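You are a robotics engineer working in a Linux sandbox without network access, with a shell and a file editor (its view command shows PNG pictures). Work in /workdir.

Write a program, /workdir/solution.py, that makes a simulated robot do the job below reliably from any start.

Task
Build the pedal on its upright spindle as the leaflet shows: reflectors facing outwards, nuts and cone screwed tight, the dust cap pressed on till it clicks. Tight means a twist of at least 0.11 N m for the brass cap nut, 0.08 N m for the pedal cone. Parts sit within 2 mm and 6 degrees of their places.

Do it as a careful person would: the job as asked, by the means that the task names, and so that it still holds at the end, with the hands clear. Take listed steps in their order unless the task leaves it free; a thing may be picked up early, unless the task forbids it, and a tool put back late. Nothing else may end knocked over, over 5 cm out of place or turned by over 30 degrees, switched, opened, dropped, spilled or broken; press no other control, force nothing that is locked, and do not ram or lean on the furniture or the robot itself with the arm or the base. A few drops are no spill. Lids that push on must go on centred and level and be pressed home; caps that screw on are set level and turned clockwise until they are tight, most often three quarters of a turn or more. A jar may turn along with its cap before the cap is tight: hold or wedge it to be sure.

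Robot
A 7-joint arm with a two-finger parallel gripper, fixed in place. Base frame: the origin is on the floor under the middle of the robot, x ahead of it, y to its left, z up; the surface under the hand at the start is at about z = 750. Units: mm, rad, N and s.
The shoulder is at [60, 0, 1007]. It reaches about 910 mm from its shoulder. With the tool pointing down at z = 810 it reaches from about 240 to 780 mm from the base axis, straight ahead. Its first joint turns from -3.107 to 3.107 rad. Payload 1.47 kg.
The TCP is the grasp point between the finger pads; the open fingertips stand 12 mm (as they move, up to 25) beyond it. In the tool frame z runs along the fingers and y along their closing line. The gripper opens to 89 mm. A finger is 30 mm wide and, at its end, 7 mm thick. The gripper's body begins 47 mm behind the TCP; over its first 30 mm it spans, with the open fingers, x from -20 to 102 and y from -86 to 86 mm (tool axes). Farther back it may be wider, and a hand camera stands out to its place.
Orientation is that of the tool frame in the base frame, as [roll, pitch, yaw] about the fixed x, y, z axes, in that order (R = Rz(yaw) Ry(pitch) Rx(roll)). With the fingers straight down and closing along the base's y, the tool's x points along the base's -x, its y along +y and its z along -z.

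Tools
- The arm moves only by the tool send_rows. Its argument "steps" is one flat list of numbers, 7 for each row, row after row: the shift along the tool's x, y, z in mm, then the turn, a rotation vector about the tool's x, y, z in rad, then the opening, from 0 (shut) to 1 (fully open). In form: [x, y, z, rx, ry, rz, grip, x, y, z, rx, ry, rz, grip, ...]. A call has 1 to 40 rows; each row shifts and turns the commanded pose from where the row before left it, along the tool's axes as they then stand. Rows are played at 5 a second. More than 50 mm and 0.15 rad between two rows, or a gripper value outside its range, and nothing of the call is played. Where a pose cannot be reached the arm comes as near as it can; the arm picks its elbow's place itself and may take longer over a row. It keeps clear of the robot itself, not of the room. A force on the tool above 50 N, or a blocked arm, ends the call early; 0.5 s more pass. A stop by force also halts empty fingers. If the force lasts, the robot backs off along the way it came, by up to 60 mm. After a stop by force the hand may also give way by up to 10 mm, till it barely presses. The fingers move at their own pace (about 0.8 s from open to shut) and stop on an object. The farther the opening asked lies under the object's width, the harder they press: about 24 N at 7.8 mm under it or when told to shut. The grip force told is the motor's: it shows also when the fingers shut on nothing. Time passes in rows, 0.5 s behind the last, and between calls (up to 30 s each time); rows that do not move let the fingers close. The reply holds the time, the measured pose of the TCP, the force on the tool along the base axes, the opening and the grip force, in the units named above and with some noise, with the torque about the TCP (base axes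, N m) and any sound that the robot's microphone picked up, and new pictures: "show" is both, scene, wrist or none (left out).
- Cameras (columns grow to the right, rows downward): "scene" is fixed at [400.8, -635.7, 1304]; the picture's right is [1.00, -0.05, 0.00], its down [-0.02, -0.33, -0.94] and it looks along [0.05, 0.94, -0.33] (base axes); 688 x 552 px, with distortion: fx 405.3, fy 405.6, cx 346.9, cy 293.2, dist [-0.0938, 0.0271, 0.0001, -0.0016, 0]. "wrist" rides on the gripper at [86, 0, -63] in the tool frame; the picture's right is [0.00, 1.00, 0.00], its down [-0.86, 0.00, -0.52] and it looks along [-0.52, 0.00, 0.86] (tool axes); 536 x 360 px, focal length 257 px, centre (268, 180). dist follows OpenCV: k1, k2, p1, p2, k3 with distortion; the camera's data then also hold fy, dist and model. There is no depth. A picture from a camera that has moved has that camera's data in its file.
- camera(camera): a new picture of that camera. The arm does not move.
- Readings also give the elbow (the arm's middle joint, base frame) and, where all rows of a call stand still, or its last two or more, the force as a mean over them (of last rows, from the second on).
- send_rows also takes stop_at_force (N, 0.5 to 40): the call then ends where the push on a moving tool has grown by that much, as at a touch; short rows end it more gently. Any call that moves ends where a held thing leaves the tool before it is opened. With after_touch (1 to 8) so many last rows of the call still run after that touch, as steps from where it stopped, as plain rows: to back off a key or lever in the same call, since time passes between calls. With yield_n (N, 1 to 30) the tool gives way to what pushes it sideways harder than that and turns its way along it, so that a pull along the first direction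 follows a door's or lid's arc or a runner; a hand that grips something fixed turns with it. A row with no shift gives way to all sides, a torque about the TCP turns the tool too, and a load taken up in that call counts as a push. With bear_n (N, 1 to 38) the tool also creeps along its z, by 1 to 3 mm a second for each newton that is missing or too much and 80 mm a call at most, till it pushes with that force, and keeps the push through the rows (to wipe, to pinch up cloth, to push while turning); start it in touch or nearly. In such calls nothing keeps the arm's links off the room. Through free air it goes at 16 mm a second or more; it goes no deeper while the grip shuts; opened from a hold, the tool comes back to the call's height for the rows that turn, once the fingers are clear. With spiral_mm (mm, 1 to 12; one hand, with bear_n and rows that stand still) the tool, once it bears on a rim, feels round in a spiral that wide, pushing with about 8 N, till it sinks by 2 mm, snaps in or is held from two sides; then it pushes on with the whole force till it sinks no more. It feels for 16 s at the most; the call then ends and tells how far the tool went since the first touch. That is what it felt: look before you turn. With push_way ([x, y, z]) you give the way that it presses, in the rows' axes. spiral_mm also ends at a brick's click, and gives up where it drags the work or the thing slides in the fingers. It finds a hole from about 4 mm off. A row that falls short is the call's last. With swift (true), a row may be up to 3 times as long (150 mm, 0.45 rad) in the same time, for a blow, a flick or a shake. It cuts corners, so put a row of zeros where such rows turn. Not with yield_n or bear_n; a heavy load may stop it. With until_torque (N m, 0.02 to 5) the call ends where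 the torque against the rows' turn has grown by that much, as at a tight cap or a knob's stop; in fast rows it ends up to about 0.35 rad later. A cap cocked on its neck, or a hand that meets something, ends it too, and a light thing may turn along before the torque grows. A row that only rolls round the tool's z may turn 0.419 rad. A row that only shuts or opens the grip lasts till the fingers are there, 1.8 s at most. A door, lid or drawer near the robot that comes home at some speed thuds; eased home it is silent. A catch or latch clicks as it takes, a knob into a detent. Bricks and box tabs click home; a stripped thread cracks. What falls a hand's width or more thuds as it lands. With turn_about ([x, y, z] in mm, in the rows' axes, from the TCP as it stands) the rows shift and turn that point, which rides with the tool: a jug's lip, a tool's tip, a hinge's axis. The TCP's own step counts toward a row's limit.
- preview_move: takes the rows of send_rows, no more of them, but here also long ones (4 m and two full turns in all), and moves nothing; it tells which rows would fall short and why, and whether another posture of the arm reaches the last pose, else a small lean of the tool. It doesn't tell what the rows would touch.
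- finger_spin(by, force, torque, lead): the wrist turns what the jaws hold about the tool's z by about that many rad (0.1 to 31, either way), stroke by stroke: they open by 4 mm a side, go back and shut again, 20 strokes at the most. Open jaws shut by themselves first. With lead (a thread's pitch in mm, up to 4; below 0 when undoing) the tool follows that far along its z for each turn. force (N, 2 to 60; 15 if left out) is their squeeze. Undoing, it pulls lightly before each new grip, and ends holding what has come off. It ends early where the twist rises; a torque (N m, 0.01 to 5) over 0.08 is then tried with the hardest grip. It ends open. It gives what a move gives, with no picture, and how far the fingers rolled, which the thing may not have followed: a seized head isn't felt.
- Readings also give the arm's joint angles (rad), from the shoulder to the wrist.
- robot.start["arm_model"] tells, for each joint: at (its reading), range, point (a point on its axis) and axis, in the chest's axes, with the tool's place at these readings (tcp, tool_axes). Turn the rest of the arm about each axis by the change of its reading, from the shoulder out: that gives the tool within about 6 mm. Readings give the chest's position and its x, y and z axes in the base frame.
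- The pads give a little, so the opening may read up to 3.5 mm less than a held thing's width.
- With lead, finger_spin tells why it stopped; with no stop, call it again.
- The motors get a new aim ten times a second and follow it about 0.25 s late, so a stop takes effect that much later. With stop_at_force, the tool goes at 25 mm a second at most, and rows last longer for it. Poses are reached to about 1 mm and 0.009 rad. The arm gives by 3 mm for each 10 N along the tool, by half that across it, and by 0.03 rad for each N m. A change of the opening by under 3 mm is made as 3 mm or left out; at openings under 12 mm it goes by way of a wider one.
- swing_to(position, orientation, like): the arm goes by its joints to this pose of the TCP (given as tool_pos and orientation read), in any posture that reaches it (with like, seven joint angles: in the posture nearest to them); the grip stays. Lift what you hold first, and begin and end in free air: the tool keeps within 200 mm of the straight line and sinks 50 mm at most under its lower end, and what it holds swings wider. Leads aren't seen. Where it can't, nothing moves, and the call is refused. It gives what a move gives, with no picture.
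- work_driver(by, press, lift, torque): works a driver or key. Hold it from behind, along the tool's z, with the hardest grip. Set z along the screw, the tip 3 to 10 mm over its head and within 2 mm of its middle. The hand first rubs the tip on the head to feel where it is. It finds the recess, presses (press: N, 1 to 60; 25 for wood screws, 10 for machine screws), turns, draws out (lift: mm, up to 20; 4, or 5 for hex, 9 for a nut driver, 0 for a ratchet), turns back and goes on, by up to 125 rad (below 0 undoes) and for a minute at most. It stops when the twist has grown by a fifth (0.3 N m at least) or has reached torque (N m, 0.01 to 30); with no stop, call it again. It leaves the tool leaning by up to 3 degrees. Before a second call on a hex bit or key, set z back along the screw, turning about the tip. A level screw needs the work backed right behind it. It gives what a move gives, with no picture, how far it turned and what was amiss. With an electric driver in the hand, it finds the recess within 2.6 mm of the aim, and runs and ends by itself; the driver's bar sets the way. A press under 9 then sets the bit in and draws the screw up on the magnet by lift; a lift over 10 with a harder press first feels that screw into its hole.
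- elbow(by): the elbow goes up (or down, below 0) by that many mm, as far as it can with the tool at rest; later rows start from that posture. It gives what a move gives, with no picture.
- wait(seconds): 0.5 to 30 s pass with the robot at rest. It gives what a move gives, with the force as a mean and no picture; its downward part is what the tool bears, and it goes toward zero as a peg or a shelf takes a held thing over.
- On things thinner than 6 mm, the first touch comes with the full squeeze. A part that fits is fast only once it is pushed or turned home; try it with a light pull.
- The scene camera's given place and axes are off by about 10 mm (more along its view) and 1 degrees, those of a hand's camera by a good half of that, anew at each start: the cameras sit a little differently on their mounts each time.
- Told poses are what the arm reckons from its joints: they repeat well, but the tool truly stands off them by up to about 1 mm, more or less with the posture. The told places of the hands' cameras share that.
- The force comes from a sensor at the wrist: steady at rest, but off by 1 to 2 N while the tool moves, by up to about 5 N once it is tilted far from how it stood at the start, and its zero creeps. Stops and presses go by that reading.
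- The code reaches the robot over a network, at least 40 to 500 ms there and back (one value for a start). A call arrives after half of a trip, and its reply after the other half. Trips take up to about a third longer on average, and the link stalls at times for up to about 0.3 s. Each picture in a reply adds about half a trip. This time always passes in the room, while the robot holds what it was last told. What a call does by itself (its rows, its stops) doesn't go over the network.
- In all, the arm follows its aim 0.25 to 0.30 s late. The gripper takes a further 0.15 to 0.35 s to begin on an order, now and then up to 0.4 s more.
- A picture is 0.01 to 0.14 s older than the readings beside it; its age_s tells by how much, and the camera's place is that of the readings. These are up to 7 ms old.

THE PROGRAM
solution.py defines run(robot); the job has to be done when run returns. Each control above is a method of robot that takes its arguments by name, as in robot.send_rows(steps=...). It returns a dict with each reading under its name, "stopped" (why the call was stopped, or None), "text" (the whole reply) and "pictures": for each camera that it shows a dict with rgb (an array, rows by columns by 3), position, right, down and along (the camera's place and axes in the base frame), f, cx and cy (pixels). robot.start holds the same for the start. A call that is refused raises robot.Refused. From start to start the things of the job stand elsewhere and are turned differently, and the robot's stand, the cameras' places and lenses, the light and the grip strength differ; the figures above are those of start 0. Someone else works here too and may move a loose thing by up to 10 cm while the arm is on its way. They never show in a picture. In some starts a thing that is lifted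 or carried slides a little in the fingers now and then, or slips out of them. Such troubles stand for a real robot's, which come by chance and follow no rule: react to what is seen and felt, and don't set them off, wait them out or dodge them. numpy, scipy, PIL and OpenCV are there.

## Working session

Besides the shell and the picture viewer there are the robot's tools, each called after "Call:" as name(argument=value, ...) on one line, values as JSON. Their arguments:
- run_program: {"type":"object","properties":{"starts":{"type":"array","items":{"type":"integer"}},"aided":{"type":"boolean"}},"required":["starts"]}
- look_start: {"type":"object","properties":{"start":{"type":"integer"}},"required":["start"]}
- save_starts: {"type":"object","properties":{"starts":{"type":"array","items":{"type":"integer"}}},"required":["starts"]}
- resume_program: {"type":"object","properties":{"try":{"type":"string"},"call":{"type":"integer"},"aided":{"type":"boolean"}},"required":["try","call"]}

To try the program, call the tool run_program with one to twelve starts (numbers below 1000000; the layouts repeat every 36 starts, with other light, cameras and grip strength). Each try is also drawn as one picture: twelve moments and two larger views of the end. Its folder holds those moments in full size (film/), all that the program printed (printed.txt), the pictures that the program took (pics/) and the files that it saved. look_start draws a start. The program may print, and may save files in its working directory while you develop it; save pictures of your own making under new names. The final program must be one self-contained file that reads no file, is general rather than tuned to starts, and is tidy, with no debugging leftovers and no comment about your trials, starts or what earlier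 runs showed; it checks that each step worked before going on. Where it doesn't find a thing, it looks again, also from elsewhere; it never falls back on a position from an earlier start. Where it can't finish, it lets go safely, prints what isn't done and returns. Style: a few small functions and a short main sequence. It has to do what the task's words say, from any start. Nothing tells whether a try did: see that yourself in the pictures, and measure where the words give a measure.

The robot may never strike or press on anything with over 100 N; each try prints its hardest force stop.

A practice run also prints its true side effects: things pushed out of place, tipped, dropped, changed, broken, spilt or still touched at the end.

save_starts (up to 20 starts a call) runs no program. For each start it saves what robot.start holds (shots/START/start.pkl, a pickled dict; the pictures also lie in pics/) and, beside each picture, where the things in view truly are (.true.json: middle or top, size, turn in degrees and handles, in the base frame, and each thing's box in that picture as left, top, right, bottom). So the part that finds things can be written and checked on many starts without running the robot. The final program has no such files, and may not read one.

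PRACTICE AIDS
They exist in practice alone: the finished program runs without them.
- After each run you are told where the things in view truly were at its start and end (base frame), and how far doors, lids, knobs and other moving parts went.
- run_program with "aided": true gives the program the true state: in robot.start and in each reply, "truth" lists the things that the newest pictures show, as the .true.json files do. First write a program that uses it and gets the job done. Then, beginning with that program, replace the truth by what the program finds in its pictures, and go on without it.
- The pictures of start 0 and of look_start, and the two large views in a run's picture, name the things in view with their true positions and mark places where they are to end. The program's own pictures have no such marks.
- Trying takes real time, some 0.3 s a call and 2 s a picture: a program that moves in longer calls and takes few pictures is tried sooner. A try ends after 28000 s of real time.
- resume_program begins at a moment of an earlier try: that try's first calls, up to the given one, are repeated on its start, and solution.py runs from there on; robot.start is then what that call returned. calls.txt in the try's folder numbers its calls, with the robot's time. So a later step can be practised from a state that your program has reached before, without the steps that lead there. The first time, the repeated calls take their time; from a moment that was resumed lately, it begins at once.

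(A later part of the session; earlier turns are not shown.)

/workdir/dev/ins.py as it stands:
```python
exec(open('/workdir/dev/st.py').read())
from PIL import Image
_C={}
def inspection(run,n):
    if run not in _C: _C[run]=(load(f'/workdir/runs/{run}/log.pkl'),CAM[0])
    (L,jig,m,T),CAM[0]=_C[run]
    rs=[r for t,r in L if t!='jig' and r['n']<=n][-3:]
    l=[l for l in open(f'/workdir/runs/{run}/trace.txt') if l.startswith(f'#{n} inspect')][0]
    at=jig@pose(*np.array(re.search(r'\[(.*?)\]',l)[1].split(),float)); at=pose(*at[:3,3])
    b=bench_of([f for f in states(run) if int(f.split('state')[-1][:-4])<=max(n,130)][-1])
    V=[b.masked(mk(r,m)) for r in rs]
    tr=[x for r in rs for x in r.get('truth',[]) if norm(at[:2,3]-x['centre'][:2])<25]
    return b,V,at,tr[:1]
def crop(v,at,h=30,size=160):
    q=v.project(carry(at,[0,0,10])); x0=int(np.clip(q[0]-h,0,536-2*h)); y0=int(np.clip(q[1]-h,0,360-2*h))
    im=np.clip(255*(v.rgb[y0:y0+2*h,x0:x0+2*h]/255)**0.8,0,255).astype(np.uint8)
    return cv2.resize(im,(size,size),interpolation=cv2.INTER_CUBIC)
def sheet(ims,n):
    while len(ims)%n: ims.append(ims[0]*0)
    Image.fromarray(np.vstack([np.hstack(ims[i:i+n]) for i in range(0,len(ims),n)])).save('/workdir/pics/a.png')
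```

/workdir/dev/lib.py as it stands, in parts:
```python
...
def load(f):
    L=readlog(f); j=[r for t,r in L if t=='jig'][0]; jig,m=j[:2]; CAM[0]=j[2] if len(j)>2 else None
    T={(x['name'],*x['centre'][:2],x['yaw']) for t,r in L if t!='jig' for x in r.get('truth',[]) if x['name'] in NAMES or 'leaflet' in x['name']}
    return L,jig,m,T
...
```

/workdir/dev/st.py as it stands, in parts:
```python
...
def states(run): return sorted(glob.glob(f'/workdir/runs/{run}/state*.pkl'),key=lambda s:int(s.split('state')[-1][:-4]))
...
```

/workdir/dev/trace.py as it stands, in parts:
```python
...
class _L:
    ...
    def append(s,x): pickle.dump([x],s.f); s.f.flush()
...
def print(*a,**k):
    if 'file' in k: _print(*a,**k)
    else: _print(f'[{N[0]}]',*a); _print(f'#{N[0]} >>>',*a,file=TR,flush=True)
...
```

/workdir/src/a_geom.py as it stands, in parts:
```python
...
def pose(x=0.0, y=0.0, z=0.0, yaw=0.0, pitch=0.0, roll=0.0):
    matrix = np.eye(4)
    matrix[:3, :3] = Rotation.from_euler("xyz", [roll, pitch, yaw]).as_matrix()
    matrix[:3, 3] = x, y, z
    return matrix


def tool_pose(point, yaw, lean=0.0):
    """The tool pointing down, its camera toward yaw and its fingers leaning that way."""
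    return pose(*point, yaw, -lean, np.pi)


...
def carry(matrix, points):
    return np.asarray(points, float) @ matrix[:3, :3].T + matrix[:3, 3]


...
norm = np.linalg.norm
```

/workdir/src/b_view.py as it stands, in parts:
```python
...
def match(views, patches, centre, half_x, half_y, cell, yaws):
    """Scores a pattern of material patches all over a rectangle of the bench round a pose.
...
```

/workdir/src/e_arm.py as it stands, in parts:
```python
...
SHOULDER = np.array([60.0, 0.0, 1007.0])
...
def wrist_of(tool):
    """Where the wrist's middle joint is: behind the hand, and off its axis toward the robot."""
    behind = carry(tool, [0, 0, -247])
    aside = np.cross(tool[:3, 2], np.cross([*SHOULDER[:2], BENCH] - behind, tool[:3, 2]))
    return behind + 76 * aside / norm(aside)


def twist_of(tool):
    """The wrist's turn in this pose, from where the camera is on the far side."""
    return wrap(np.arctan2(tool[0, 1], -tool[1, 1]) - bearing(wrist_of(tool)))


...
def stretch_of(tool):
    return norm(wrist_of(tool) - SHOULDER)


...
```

```bash
cd /workdir && sed -n '/^#329 take lying frame/,/^#332/p' runs/051_start214/trace.txt | cut -c1-260; sed -n '/^#430 take lying frame/,/^#441/p' runs/051_start214/trace.txt | cut -c1-260; for s in 207 213; do grep -B5 "did not close" runs/051_start$s/trace.txt | cut -c1-240; done
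```

```text
#329 take lying frame [-80.08 369.96   0.  ] lean 0.95 14.0 False
330 take<fetch<put_on 3 {'stop_at_force': 5} t847.9 r1123 [-95.1 353.4 138.5] y0.80 F [-0.1  0.4 -0.2] Tz -0.03 w 80.8 0.0 lean 0.95 [ 3.06 -0.71 -1.63  2.77  0.44 -0.7  -1.02] out of reach, approached as far as the arm can: row 1 (row 1: joint 1 
331 look<take<fetch 2 {'show': 'wrist'} t848.8 r1124 [-94.5 353.2 137.8] y0.80 F [-0.   0.4 -0.2] Tz -0.03 w 80.8 0.1 lean 0.95 [ 3.06 -0.71 -1.64  2.76  0.43 -0.71 -1.02] out of reach, approached as far as the arm can: row 1 (row 1: joint 1 
332 grip<hold<take 3  t850.7 r1125 [-94.4 353.1 137.8] y0.80 F [-0.1  0.5 -0.1] Tz -0.05 w 56.8 0.0 lean 0.95 [ 3.06 -0.71 -1.64  2.76  0.43 -0.71 -1.02] 
#332 >>> Looking again: the fingers did not close on the part.
#430 take lying frame [-79.97 369.85   0.  ] lean 0.95 14.0 False
431 take<fetch<put_on 3 {'stop_at_force': 5} t1119.0 r1424 [-94.9 355.4  27.3] y0.80 F [-0.   0.3  0. ] Tz -0.01 w 80.8 0.0 lean 0.95 [ 1.2   0.29  0.11  2.48  2.77  0.59 -3.02] 
432 look<take<fetch 2 {'show': 'wrist'} t1120.0 r1425 [-94.6 354.8  24.4] y0.80 F [0.1 0.4 0.1] Tz -0.01 w 80.8 0.1 lean 0.95 [ 1.2   0.29  0.1   2.48  2.77  0.59 -3.02] 
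433 grip<hold<take 3  t1122.0 r1427 [-94.8 354.7  24.4] y0.80 F [-0.1 -0.1  0.5] Tz 0.01 w 66.8 23.5 lean 0.95 [ 1.2   0.29  0.11  2.48  2.77  0.59 -3.02] 
434 take<fetch<put_on 3  t1123.2 r1428 [-94.9 355.2 115.1] y0.80 F [-0.   0.3 -1. ] Tz -0.01 w 66.8 24.2 lean 0.95 [ 1.19  0.02  0.16  2.49  2.62  0.35 -2.78] 
435 take<fetch<put_on 2  t1124.3 r1429 [-95.4 354.4 174.3] y0.80 F [ 0.  0. -1.] Tz 0.01 w 66.8 23.9 lean 0.95 [ 1.23 -0.13  0.18  2.48  2.38  0.22 -2.47] 
436 travel<set_down<tip_over 3  t1125.6 r1431 [-95.1 354.5 280. ] y0.79 F [ 0.  0. -1.] Tz 0.0 w 66.8 23.8 lean 0.95 [ 1.44 -0.37  0.05  2.55  1.43  0.09 -1.47] 
437 travel<set_down<tip_over 16  t1129.5 r1435 [-87.4 379.1 281.1] y1.32 F [-0.4 -0.8  0.5] Tz 0.03 w 66.8 23.5 lean -0.76 [ 1.43  0.79  0.37  0.82 -0.61  2.27 -0.53] 
438 straighten<travel<set_down 0  t1130.8 r1437 [-87.8 379.1 281. ] y1.31 F [-0.6 -0.3 -0.3] Tz 0.06 w 66.8 24.3 lean -0.76 [ 1.59  0.76  0.03  0.84 -0.43  2.2  -0.62] 
439 travel<set_down<tip_over 2  t1132.0 r1438 [-75.4 388.1 210.1] y1.32 F [-0.4 -0.2 -0.5] Tz 0.04 w 66.8 23.6 lean -0.77 [ 1.56  0.81  0.05  0.95 -0.41  2.05 -0.55] 
440 set_down<tip_over<fetch 2  t1133.0 r1439 [-75.7 388.6 150.5] y1.32 F [-0.4 -0.   0.1] Tz 0.04 w 66.8 24.1 lean -0.77 [ 1.55  0.83  0.07  1.09 -0.4   1.91 -0.49] 
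441 lower<set_down<tip_over 19 {'stop_at_force': 4} t1139.2 r1446 [-75.2 387.9  60.4] y1.31 F [-0.4 -0.3  0.8] Tz 0.04 w 66.8 23.4 lean -0.77 [ 1.53  0.93  0.08  1.17 -0.41  1.74 -0.42] stopped in row 19: the force on the tool changed by as much as was ask
#441 set down [ 0.28 -0.28  0.34]
273 take<shift<recover_stray 2  t705.1 r957 [124.4 -40.3 149.5] y-2.36 F [ 0.3 -0.1  0. ] Tz -0.03 w 33.3 0.1 
#273 take stray part [142.48 -62.5    0.  ] lean 0.0 14.0 False
274 take<shift<recover_stray 3 {'stop_at_force': 5} t709.2 r960 [124.3 -41.2  63.2] y-2.36 F [0.1 0.2 0. ] Tz -0.01 w 33.3 0.1 
275 look<take<shift 2 {'show': 'wrist'} t710.3 r962 [124.2 -41.1  60. ] y-2.36 F [ 0.3 -0.   0.3] Tz -0.01 w 33.3 0.0 
276 grip<hold<take 3  t712.2 r964 [124.3 -41.1  60.1] y-2.36 F [0.3 0.1 0.3] Tz -0.01 w 0.0 20.9 
#276 >>> Looking again: the fingers did not close on the part.
--
562 take<shift<recover_stray 2  t1412.6 r1660 [123.7 -41.2 146.9] y-2.36 F [ 0.1 -0.4  0.4] Tz 0.0 w 37.2 0.0 
#562 take stray part [141.84 -63.15   0.  ] lean 0.0 14.0 False
563 take<shift<recover_stray 3 {'stop_at_force': 5} t1416.8 r1663 [123.4 -41.   60.4] y-2.36 F [-0.2 -0.2  0.3] Tz 0.0 w 37.2 0.0 
564 look<take<shift 2 {'show': 'wrist'} t1417.8 r1664 [123.3 -40.9  57.4] y-2.36 F [-0.1 -0.5  0.6] Tz 0.01 w 37.2 0.0 
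565 grip<hold<take 3  t1419.9 r1666 [123.9 -41.2  57.8] y-2.36 F [-0.1 -0.4  0.7] Tz 0.01 w 0.0 21.7 
#565 >>> Looking again: the fingers did not close on the part.
467 take<shift<fetch 2  t1181.2 r1763 [117.8  85.3 121.6] y2.42 F [0.  0.  0.8] Tz -0.01 w 27.9 0.2 
#467 take lying cap nut [127.37  77.58   0.  ] lean -0.0 14 False
468 take<shift<fetch 3 {'stop_at_force': 5} t1185.5 r1765 [117.8  85.5  34.5] y2.42 F [0.1 0.4 0.1] Tz -0.03 w 27.9 0.1 
469 look<take<shift 2 {'show': 'wrist'} t1186.7 r1767 [117.7  85.5  31.2] y2.42 F [-0.1  0.4 -0.1] Tz -0.02 w 27.9 0.1 
470 grip<hold<take 3  t1188.6 r1768 [117.8  85.5  31.4] y2.42 F [-0.1  0.2  0. ] Tz -0.02 w 2.5 0.1 
#470 >>> Looking again: the fingers did not close on the part.
```

```bash
cd /workdir && sed -n '/^#305 inspect/,/^#332/p' runs/051_start214/trace.txt | cut -c1-330; grep -n "inspect.*'cone'" runs/051_start214/trace.txt | cut -c1-150; cat dev/st.py
```

```text
#305 inspect [-78.4 315.6   0. ] ('lying frame', array([-77.21, 317.45,   0.  ]), np.float64(1.835729951885508))
306 travel<take<shift 11  t795.1 r1074 [-73.3 324.6 172.2] y1.05 F [-0.   0.1  0. ] Tz -0.02 w 81.2 0.0 
307 take<shift<fetch 2  t796.1 r1074 [-73.4 324.3 112.4] y1.05 F [0.1 0.2 0.5] Tz 0.0 w 81.2 0.1 
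#307 take lying frame [-77.21 317.45   0.  ] lean 0.0 14.0 False
308 take<shift<fetch 3 {'stop_at_force': 5} t800.3 r1077 [-73.6 324.3  23.9] y1.05 F [-0.1  0.1  0. ] Tz 0.0 w 80.8 0.1 
309 look<take<shift 2 {'show': 'wrist'} t801.3 r1078 [-73.1 324.2  21.1] y1.05 F [-0.1  0.1  0. ] Tz 0.0 w 80.8 0.0 
310 grip<hold<take 3  t803.1 r1080 [-73.1 324.2  21.3] y1.05 F [-0.3 -0.1  0.6] Tz 0.0 w 66.8 22.6 
311 take<shift<fetch 3  t804.5 r1082 [-73.8 324.2 111.5] y1.05 F [ 0.1  0.1 -0.9] Tz 0.0 w 66.8 23.0 
312 take<shift<fetch 2  t805.6 r1083 [-73.3 324.4 170.8] y1.05 F [-0.1  0.1 -1.1] Tz 0.0 w 66.8 22.2 
313 travel<set_down<shift 2  t806.8 r1084 [-74.8 376.1 171.3] y0.79 F [-0.1 -0.  -0.9] Tz -0.01 w 66.8 22.8 
314 straighten<travel<set_down 0  t807.9 r1086 [-74.6 375.7 171.1] y0.79 F [-0.   0.1 -1. ] Tz -0.01 w 66.8 22.8 
315 set_down<shift<fetch 2  t809.0 r1087 [-74.6 376.1 111.4] y0.79 F [-0.1  0.1 -0.9] Tz -0.01 w 66.8 22.7 
316 lower<set_down<shift 19 {'stop_at_force': 4} t815.2 r1092 [-74.5 375.5  21.4] y0.79 F [-0.2 -0.2  0.4] Tz -0.01 w 66.8 22.7 stopped in row 19: the force on the tool changed by as much as was ask
#316 set down [ 0.04 -0.08  0.1 ]
317 grip<let_go<set_down 3  t817.1 r1093 [-74.6 375.4  21.4] y0.79 F [-0.1  0.1 -0.1] Tz 0.0 w 80.8 0.2 
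318 let_go<set_down<shift 3  t818.5 r1094 [-75.4 375.6 111.5] y0.79 F [-0.   0.1 -0.2] Tz -0.01 w 80.8 0.0 
319 let_go<set_down<shift 2  t819.6 r1095 [-75.7 374.8 178. ] y0.79 F [-0.1 -0.1 -0.3] Tz -0.01 w 80.8 0.0 
320 travel<look<close_views 14  t823.0 r1097 [-79.7 370.2 175.2] y2.69 F [0.1 0.2 0. ] Tz -0.01 w 80.8 0.0 
321 look<look<close_views 2 {'show': 'wrist'} t824.1 r1098 [-79.8 370.2 175.1] y2.69 F [-0.   0.1 -0.1] Tz 0.0 w 80.8 0.0 
322 travel<look<close_views 15  t827.8 r1100 [-80.4 370.2 174.9] y0.59 F [ 0.1  0.1 -0.1] Tz -0.01 w 80.8 0.1 
323 look<look<close_views 2 {'show': 'wrist'} t828.9 r1101 [-80.5 370.3 175.1] y0.60 F [-0.1  0.2 -0.1] Tz -0.01 w 80.8 0.2 
324 travel<look<close_views 15  t832.6 r1103 [-79.9 370.  174.5] y-1.50 F [-0.   0.1 -0.1] Tz -0.01 w 80.8 0.1 
325 look<look<close_views 2 {'show': 'wrist'} t833.7 r1105 [-79.8 369.8 174.5] y-1.50 F [-0.   0.1 -0.2] Tz -0.01 w 80.8 0.1 
#325 inspect [-80. 370.   0.] ('lying frame', array([-80.08, 369.96,   0.  ]), np.float64(1.5756293274962692))
326 travel<take<fetch 23  t842.7 r1119 [-94.4 355.6 280. ] y0.79 F [ 0.4  0.1 -0.4] Tz 0.01 w 80.8 0.0 lean 0.95 [ 2.02 -0.46 -0.83  2.65 -0.77 -0.09  0.3 ] 
327 straighten<travel<take 0  t844.6 r1121 [-94.6 355.9 280.1] y0.79 F [ 0.1  0.5 -0.3] Tz -0.04 w 80.8 0.0 lean 0.95 [ 1.96 -0.46 -0.59  2.71  0.15 -0.11 -0.44] 
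328 travel<take<fetch 3  t845.9 r1122 [-94.6 354.7 174.3] y0.80 F [-0.1  0.8 -0.2] Tz -0.07 w 80.8 0.0 lean 0.95 [ 2.78 -0.35 -1.48  2.79 -0.01 -0.52 -0.43] 
329 take<fetch<put_on 2  t847.1 r1123 [-95.1 354.  139.9] y0.79 F [ 0.1  0.5 -0.3] Tz -0.03 w 80.8 0.1 lean 0.95 [ 3.07 -0.63 -1.66  2.77  0.35 -0.69 -0.89] out of reach, approached as far as the arm can: row 2 (row 2: joint 1 
#329 take lying frame [-80.08 369.96   0.  ] lean 0.95 14.0 False
330 take<fetch<put_on 3 {'stop_at_force': 5} t847.9 r1123 [-95.1 353.4 138.5] y0.80 F [-0.1  0.4 -0.2] Tz -0.03 w 80.8 0.0 lean 0.95 [ 3.06 -0.71 -1.63  2.77  0.44 -0.7  -1.02] out of reach, approached as far as the arm can: row 1 (row 1: joint 1 
331 look<take<fetch 2 {'show': 'wrist'} t848.8 r1124 [-94.5 353.2 137.8] y0.80 F [-0.   0.4 -0.2] Tz -0.03 w 80.8 0.1 lean 0.95 [ 3.06 -0.71 -1.64  2.76  0.43 -0.71 -1.02] out of reach, approached as far as the arm can: row 1 (row 1: joint 1 
332 grip<hold<take 3  t850.7 r1125 [-94.4 353.1 137.8] y0.80 F [-0.1  0.5 -0.1] Tz -0.05 w 56.8 0.0 lean 0.95 [ 3.06 -0.71 -1.64  2.76  0.43 -0.71 -1.02] 
#332 >>> Looking again: the fingers did not close on the part.
93:#86 inspect [-157. -169.    0.] ('cone', array([-156.64, -168.9 ,    0.  ]), np.float64(0.0))
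1118:#932 inspect [ 75. -43.   0.] ('cone', array([ 74.64, -43.43,   0.  ]), np.float64(0.0))
1145:#954 inspect [-20. 170.   0.] ('cone', array([-19.44, 169.95,   0.  ]), np.float64(0.0))
exec(open('/workdir/dev/lib.py').read())
K={k.name:k for k in [*KIT,*FALLEN]}
def states(run): return sorted(glob.glob(f'/workdir/runs/{run}/state*.pkl'),key=lambda s:int(s.split('state')[-1][:-4]))
def bench_of(f):
    s=pickle.load(open(f,'rb')); b=Bench.__new__(Bench); b.jig=s['jig']; b.leaflet=s['leaflet']; b.grasp=None; b.margin=MARGIN
    b.parts=[Part(K[n],p) for n,p in s['parts']]; b.wanted={K[n]:c for n,c in s['wanted'].items()}; return b
def uv(b,p): return carry(inverse(b.jig),p.place[:3,3])[:2].round(1)
```

```bash
cd /workdir && cat > dev/t_z.py <<'E'
exec(open('/workdir/dev/ins.py').read())
run='051_start214'
ns=[int(l.split()[0][1:]) for l in open(f'runs/{run}/trace.txt') if 'inspect' in l and "'cone'" in l]
ims=[]
for n in ns:
    b,V,at,tr=inspection(run,n); print(n,tr)
    ims+=[crop(v,at,20,240) for v in V]
(L,jig,m,T),_=_C[run]
for t,r in L:
    if t!='jig' and r['n'] in (958,960,964):
        v=mk(r,m); ims.append(crop(v,pose(*carry(v.tool,[0,0,28])),36,240))
sheet(ims,3)
E
python3 dev/t_z.py 2>&1 | tail -5 | cut -c1-600
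```

```text
86 [{'name': 'pedal cone', 'centre': [482.0, 60.0, 755.0], 'size': [19.0, 18.0, 11.0], 'yaw': -35.0, 'tilt': 0, 'foot_top_z': [750.0, 761.0]}]
932 [{'name': 'pedal cone', 'centre': [557.0, 312.0, 755.0], 'size': [19.0, 18.0, 11.0], 'yaw': 100.0, 'tilt': 180, 'foot_top_z': [750.0, 761.0]}]
954 []
```

View /workdir/pics/a.png

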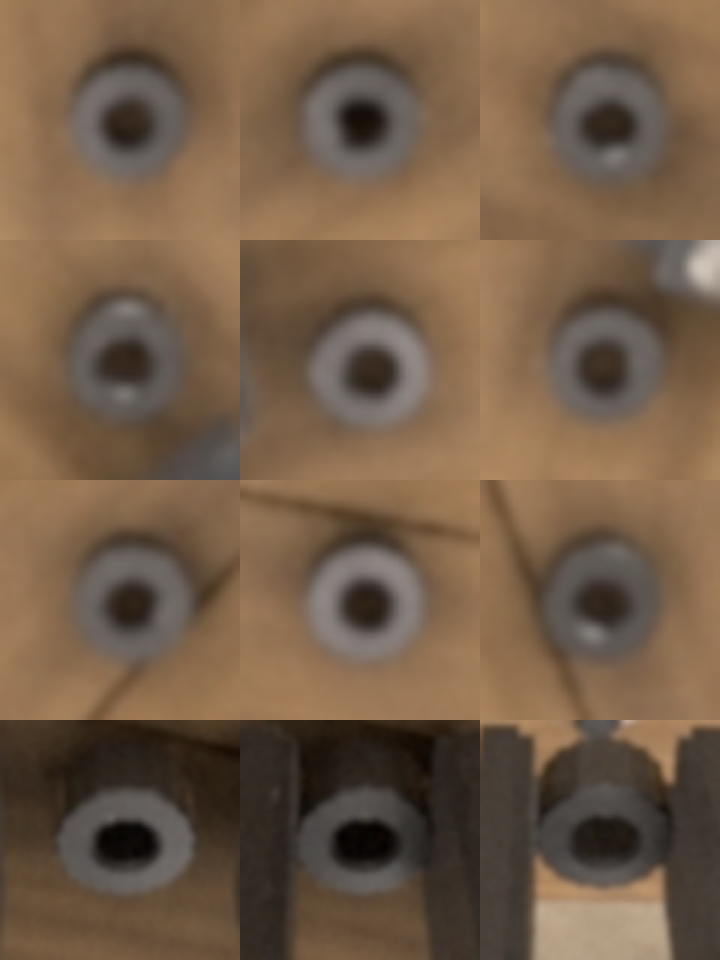

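```bash
cd /workdir && cat > dev/t_z.py <<'E'
exec(open('/workdir/dev/ins.py').read())
run='051_start214'
L,jig,m,T=load(f'runs/{run}/log.pkl')
ims=[]
for t,r in L:
    if t!='jig' and 893<r['n']<966 and ('take' in t or 'bring' in t):
        print(r['n'],t)
        v=mk(r,m); ims.append(crop(v,pose(*carry(v.tool,[0,0,28]))@pose(z=-3),28,400))
sheet(ims,2)
E
python3 dev/t_z.py 2>&1 | tail -12 | cut -c1-600
for f in runs/04[3468]_start*/trace.txt; do awk '/===== cone/{c=1} /===== dust/{c=0} c&&/^#.* tighten/{printf "%s:%s ",$3,$4} END{print ""}' $f; done | tr '\n' ';' | cut -c1-1500; echo
for f in runs/04[3468]_start*/trace.txt; do awk '/===== first cap nut/{c=1} /===== upper/{c=0} c&&/^#.* tighten/{printf "%s ",$3} END{print ""}' $f; done | tr '\n' ';' | cut -c1-1500
```

```text
897 cone:look<take<fetch
899 cone:look<take<fetch
937 cone:look<take<shift
939 cone:look<take<shift
958 cone:look<take<fetch
960 cone:look<take<fetch
964 cone:look<bring<seat_part
8:0.12 ;8:0.16 ;8:0.141 ;8:0.2 ;8:0.13 ;8:0.13 ;8:0.129 ;8:0.12 ;8:0.12 ;8:0.15 ;8:0.13 ;8:0.179 ;8:0.114 ;8:0.13 ;8:0.129 ;8:0.134 ;8:0.14 ;8:0.12 ;8:0.14 ;8:0.131 ;;8:0.121 ;8:0.15 ;8:0.12 ;;8:0.13 ;8:0.129 ;8:0.12 ;8:0.202 ;;8:0.149 ;8:0.14 ;8:0.155 ;;8:0.14 ;8:0.13 ;8:0.159 ;8:0.119 ;8:0.128 ;8:0.12 ;8:0.15 ;8:0.16 ;;8:0.26 ;;8:0.17 ;8:0.116 ;8:0.14 ;

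8 17 17 ;17 17 ;17 17 ;17 17 ;15 17 6 17 18 19 ;17 7 17 ;18 19 17 ;17 17 ;16 17 5 9 11 17 ;17 17 ;17 17 ;17 17 ;17 17 ;17 17 ;17 17 ;17 17 ;8 17 11 17 ;16 17 17 18 ;17 0 17 ;17 17 ;2 4 5 6 7 8 0 ;17 18 17 ;18 17 ;17 17 ;17 ;17 18 19 17 ;17 17 ;17 17 ;17 17 ;;17 17 ;17 17 ;17 18 19 20 17 ;;18 12 17 ;17 17 ;17 17 ;17 17 18 ;17 17 ;17 17 ;17 17 18 19 20 ;17 16 ;;17 17 ;;6 18 17 ;15 17 8 11 17 18 ;17 17 ;
```

View /workdir/pics/a.png

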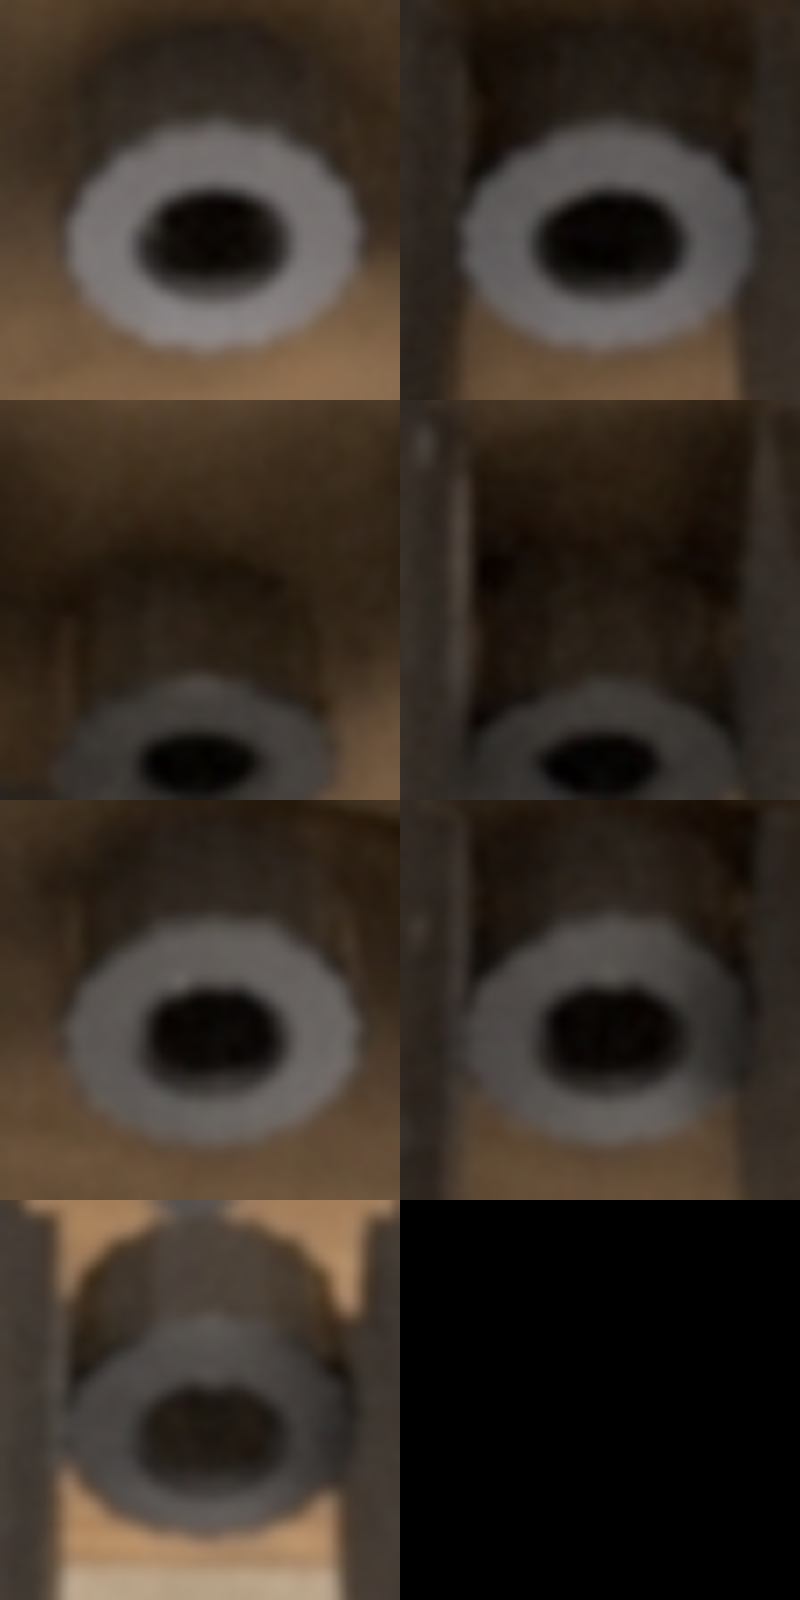

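```bash
cd /workdir && grep -c "out of reach" runs/04[3-9]_start*/trace.txt runs/05*_start*/trace.txt | grep -v ":0" ; grep -h "out of reach" runs/04[3-9]_start*/trace.txt runs/05*_start*/trace.txt | cut -c1-120 | awk '{print $2}' | sort | uniq -c
cat > dev/t_z.py <<'E'
exec(open('/workdir/dev/st.py').read())
import os
for d in sorted(glob.glob('runs/04[3-9]_start*')+glob.glob('runs/05*_start*')):
    st=states(d.split('/')[1])
    if not st: continue
    jig=pickle.load(open(st[0],'rb'))['jig']
    for l in open(d+'/trace.txt'):
        m=re.match(r'(\d+) (\S+) .*?\[\s*([-\d.]+)\s+([-\d.]+)\s+([-\d.]+)\s*\] y([-\d.]+).* lean ([-\d.]+) \[(.*?)\]',l)
        if m and float(m[7])>0.7 and ('travel<take' in m[2] or 'travel<set' in m[2] or 'look<take' in m[2] or 'lower' in m[2]):
            t=jig@tool_pose([float(m[i]) for i in (3,4,5)],float(m[6]),float(m[7]))
            j=np.array(m[8].split(),float)
            if abs(j[2])>0.7 or (j[3]>2.5 and 'travel<take' in m[2] and float(m[5])<200): print(d[5:],m[1],m[2][:18],m[5],'st %.0f rad %.0f tw %.2f'%(stretch_of(t),norm((wrist_of(t)-SHOULDER)[:2]),twist_of(t)),j)
E
python3 dev/t_z.py 2>&1 | tail -50 | cut -c1-200
```

```text
runs/043_start64/trace.txt:9
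runs/043_start66/trace.txt:1
runs/043_start70/trace.txt:15
runs/043_start71/trace.txt:12
runs/043_start90/trace.txt:3
runs/044_start200/trace.txt:6
runs/044_start202/trace.txt:5
runs/044_start204/trace.txt:4
runs/044_start208/trace.txt:8
runs/048_start225/trace.txt:1
runs/051_start214/trace.txt:9
runs/051_start231/trace.txt:8
      1 let_go<persist<run
      2 look<find_jig<__init__
     16 look<look<close_views
      3 look<take<fetch
      8 take<fetch<put_on
     47 travel<look<close_views
      2 travel<look<sweep
      2 travel<take<fetch
043_start62 205 travel<take<fetch 174.6 st 221 rad 221 tw -0.14 [ 1.21 -0.06  0.05  2.86  0.28 -0.62 -0.11]
043_start65 467 travel<take<fetch 280.3 st 482 rad 470 tw 0.46 [-0.96  0.56  0.98  1.87 -0.16  0.07 -0.4 ]
043_start65 469 travel<take<fetch 177.1 st 469 rad 469 tw 0.45 [-0.79  0.69  0.91  1.87  0.72 -0.14 -1.3 ]
043_start65 472 look<take<fetch 27. st 489 rad 469 tw 0.42 [-0.82  1.18  0.98  1.82  0.43 -0.4  -1.39]
043_start67 610 travel<set_down<ti 179.6 st 201 rad 201 tw 0.16 [ 1.71 -0.4  -1.18  2.92  0.37 -0.67 -0.59]
043_start67 612 lower<set_down<tip 33.2 st 250 rad 201 tw 0.14 [ 2.64 -0.94 -2.29  2.77  0.07 -1.22 -0.79]
044_start202 430 travel<set_down<ti 177.2 st 224 rad 224 tw 0.10 [ 1.76 -0.17 -1.3   2.85  0.07 -0.64 -0.23]
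044_start202 432 lower<set_down<tip 26.9 st 272 rad 224 tw 0.09 [ 2.77 -0.93 -2.34  2.69  0.1  -1.2  -0.72]
044_start210 468 travel<set_down<ti 177.3 st 240 rad 240 tw -0.33 [-1.22 -0.37  1.47  2.8  -0.04 -0.55  0.48]
044_start210 470 lower<set_down<tip 26.6 st 283 rad 240 tw -0.31 [-1.95 -0.94  2.27  2.67  0.01 -1.01  0.85]
045_start208 297 travel<take<fetch 279.4 st 638 rad 621 tw 1.98 [-1.32  1.01  0.86  0.83  0.25  1.64 -1.67]
048_start217 385 travel<set_down<ti 176.9 st 190 rad 190 tw 0.22 [ 1.26 -0.25 -0.94  2.97 -0.08 -0.63 -0.21]
048_start232 272 travel<set_down<ti 177.1 st 154 rad 154 tw 0.34 [-1.45 -0.75  0.9   2.88  2.17  0.55 -1.85]
048_start232 274 lower<set_down<tip 26.9 st 216 rad 155 tw 0.30 [-2.44 -0.44  1.86  2.83  2.81  0.87 -2.58]
050_start203 361 travel<set_down<ti 280.3 st 361 rad 355 tw 0.07 [-0.96  0.16  0.9   1.94 -3.01  0.01  2.88]
050_start203 363 travel<set_down<ti 203.4 st 354 rad 354 tw 0.07 [-1.09  0.36  1.03  2.08 -2.88  0.24  2.58]
050_start203 365 lower<set_down<tip 53.2 st 391 rad 354 tw 0.06 [-1.02  0.81  0.93  2.13 -3.04  0.6   2.39]
050_start206 356 travel<set_down<ti 196.6 st 228 rad 228 tw -0.21 [ 0.28 -0.21  0.96  2.84  0.12 -0.53  0.15]
050_start206 358 lower<set_down<tip 46.9 st 264 rad 227 tw -0.19 [ 0.54  0.81  0.78  2.67  0.38 -1.26 -0.54]
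050_start209 633 travel<take<fetch 279.5 st 482 rad 467 tw 0.91 [-0.98  0.67  1.28  1.88  0.17  0.34 -1.04]
050_start209 634 straighten<travel< 279.7 st 483 rad 468 tw 0.93 [-0.6   0.37  0.78  1.81  0.88  0.52 -1.5 ]
050_start209 635 travel<take<fetch 177.1 st 468 rad 468 tw 0.88 [-0.59  0.58  0.83  1.86  0.99  0.32 -1.74]
050_start209 638 look<take<fetch 27.6 st 481 rad 465 tw 0.86 [-0.62  1.02  0.93  1.79  1.05  0.08 -2.13]
050_start209 642 travel<set_down<ti 279.9 st 480 rad 465 tw 0.90 [-0.61  0.37  0.8   1.82  0.87  0.5  -1.48]
050_start215 303 travel<set_down<ti 196. st 231 rad 230 tw 0.38 [ 2.05 -0.46 -1.18  2.83  0.29 -0.49 -0.69]
050_start215 305 lower<set_down<tip 46.5 st 263 rad 229 tw 0.35 [ 2.88 -0.92 -2.16  2.74  0.06 -1.   -0.93]
051_start202 522 travel<set_down<ti 177.7 st 227 rad 227 tw 0.11 [ 1.86 -0.24 -1.35  2.84  0.2  -0.64 -0.36]
051_start202 524 lower<set_down<tip 26.9 st 273 rad 226 tw 0.08 [ 2.77 -0.92 -2.34  2.68  0.1  -1.18 -0.71]
051_start213 299 travel<set_down<ti 195.8 st 224 rad 224 tw 0.18 [ 1.81 -0.22 -0.89  2.85 -0.01 -0.53 -0.21]
051_start213 301 lower<set_down<tip 47.2 st 258 rad 222 tw 0.15 [ 1.6   0.79 -0.78  2.69 -0.35 -1.25  0.53]
051_start213 505 travel<set_down<ti 177.5 st 219 rad 219 tw 0.16 [ 2.26 -0.29 -1.28  2.87  0.21 -0.63 -0.43]
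051_start213 507 lower<set_down<tip 25.4 st 266 rad 217 tw 0.15 [ 3.01 -1.16 -2.12  2.71  0.16 -1.21 -1.09]
051_start214 326 travel<take<fetch 280. st 267 rad 245 tw 0.34 [ 2.02 -0.46 -0.83  2.65 -0.77 -0.09  0.3 ]
051_start214 328 travel<take<fetch 174.3 st 244 rad 244 tw 0.35 [ 2.78 -0.35 -1.48  2.79 -0.01 -0.52 -0.43]
051_start214 331 look<take<fetch 137.8 st 246 rad 243 tw 0.35 [ 3.06 -0.71 -1.64  2.76  0.43 -0.71 -1.02]
051_start214 360 travel<take<fetch 279.5 st 266 rad 244 tw 0.36 [ 2.02 -0.46 -0.85  2.64 -0.89 -0.09  0.39]
051_start214 362 travel<take<fetch 174.5 st 243 rad 243 tw 0.34 [ 2.79 -0.26 -1.55  2.79 -0.22 -0.54 -0.22]
051_start214 365 look<take<fetch 137.8 st 246 rad 243 tw 0.35 [ 3.07 -0.73 -1.63  2.76  0.46 -0.72 -1.05]
051_start214 392 travel<take<fetch 279.5 st 266 rad 244 tw 0.36 [ 2.03 -0.46 -0.86  2.65 -0.85 -0.09  0.36]
051_start214 394 travel<take<fetch 174.5 st 244 rad 244 tw 0.35 [ 2.77 -0.35 -1.48  2.79 -0.01 -0.52 -0.43]
051_start214 397 look<take<fetch 137.7 st 245 rad 243 tw 0.35 [ 3.07 -0.7  -1.64  2.76  0.43 -0.71 -1.01]
051_start214 801 travel<set_down<ti 177.2 st 217 rad 217 tw 0.17 [ 2.27 -0.31 -1.28  2.88  0.23 -0.63 -0.45]
051_start214 803 lower<set_down<tip 26.8 st 264 rad 216 tw 0.15 [ 2.99 -1.18 -2.1   2.71  0.18 -1.21 -1.11]
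051_start228 430 travel<set_down<ti 280.2 st 297 rad 286 tw -1.44 [-0.84 -0.64  0.9   2.57 -0.92  0.62  1.82]
051_start228 431 straighten<travel< 280.1 st 296 rad 285 tw -1.44 [-0.84 -0.64  0.9   2.58 -0.92  0.62  1.82]
051_start228 432 travel<set_down<ti 202.2 st 280 rad 280 tw -1.43 [-1.09 -0.58  1.18  2.62 -1.1   0.55  2.13]
051_start228 434 lower<set_down<tip 53. st 299 rad 270 tw -1.39 [-1.71 -0.82  1.89  2.53 -1.33  0.34  2.73]
051_start231 243 travel<set_down<ti 279.7 st 427 rad 421 tw -0.37 [ 2.14  0.43 -0.71  2.03  0.81 -0.34 -0.33]
051_start231 244 straighten<travel< 279.7 st 427 rad 422 tw -0.37 [ 2.14  0.43 -0.71  2.03  0.81 -0.34 -0.33]
051_start231 457 travel<set_down<ti 178.2 st 280 rad 280 tw -0.11 [ 0.29  0.19  1.02  2.63  0.51 -0.64 -0.42]
```

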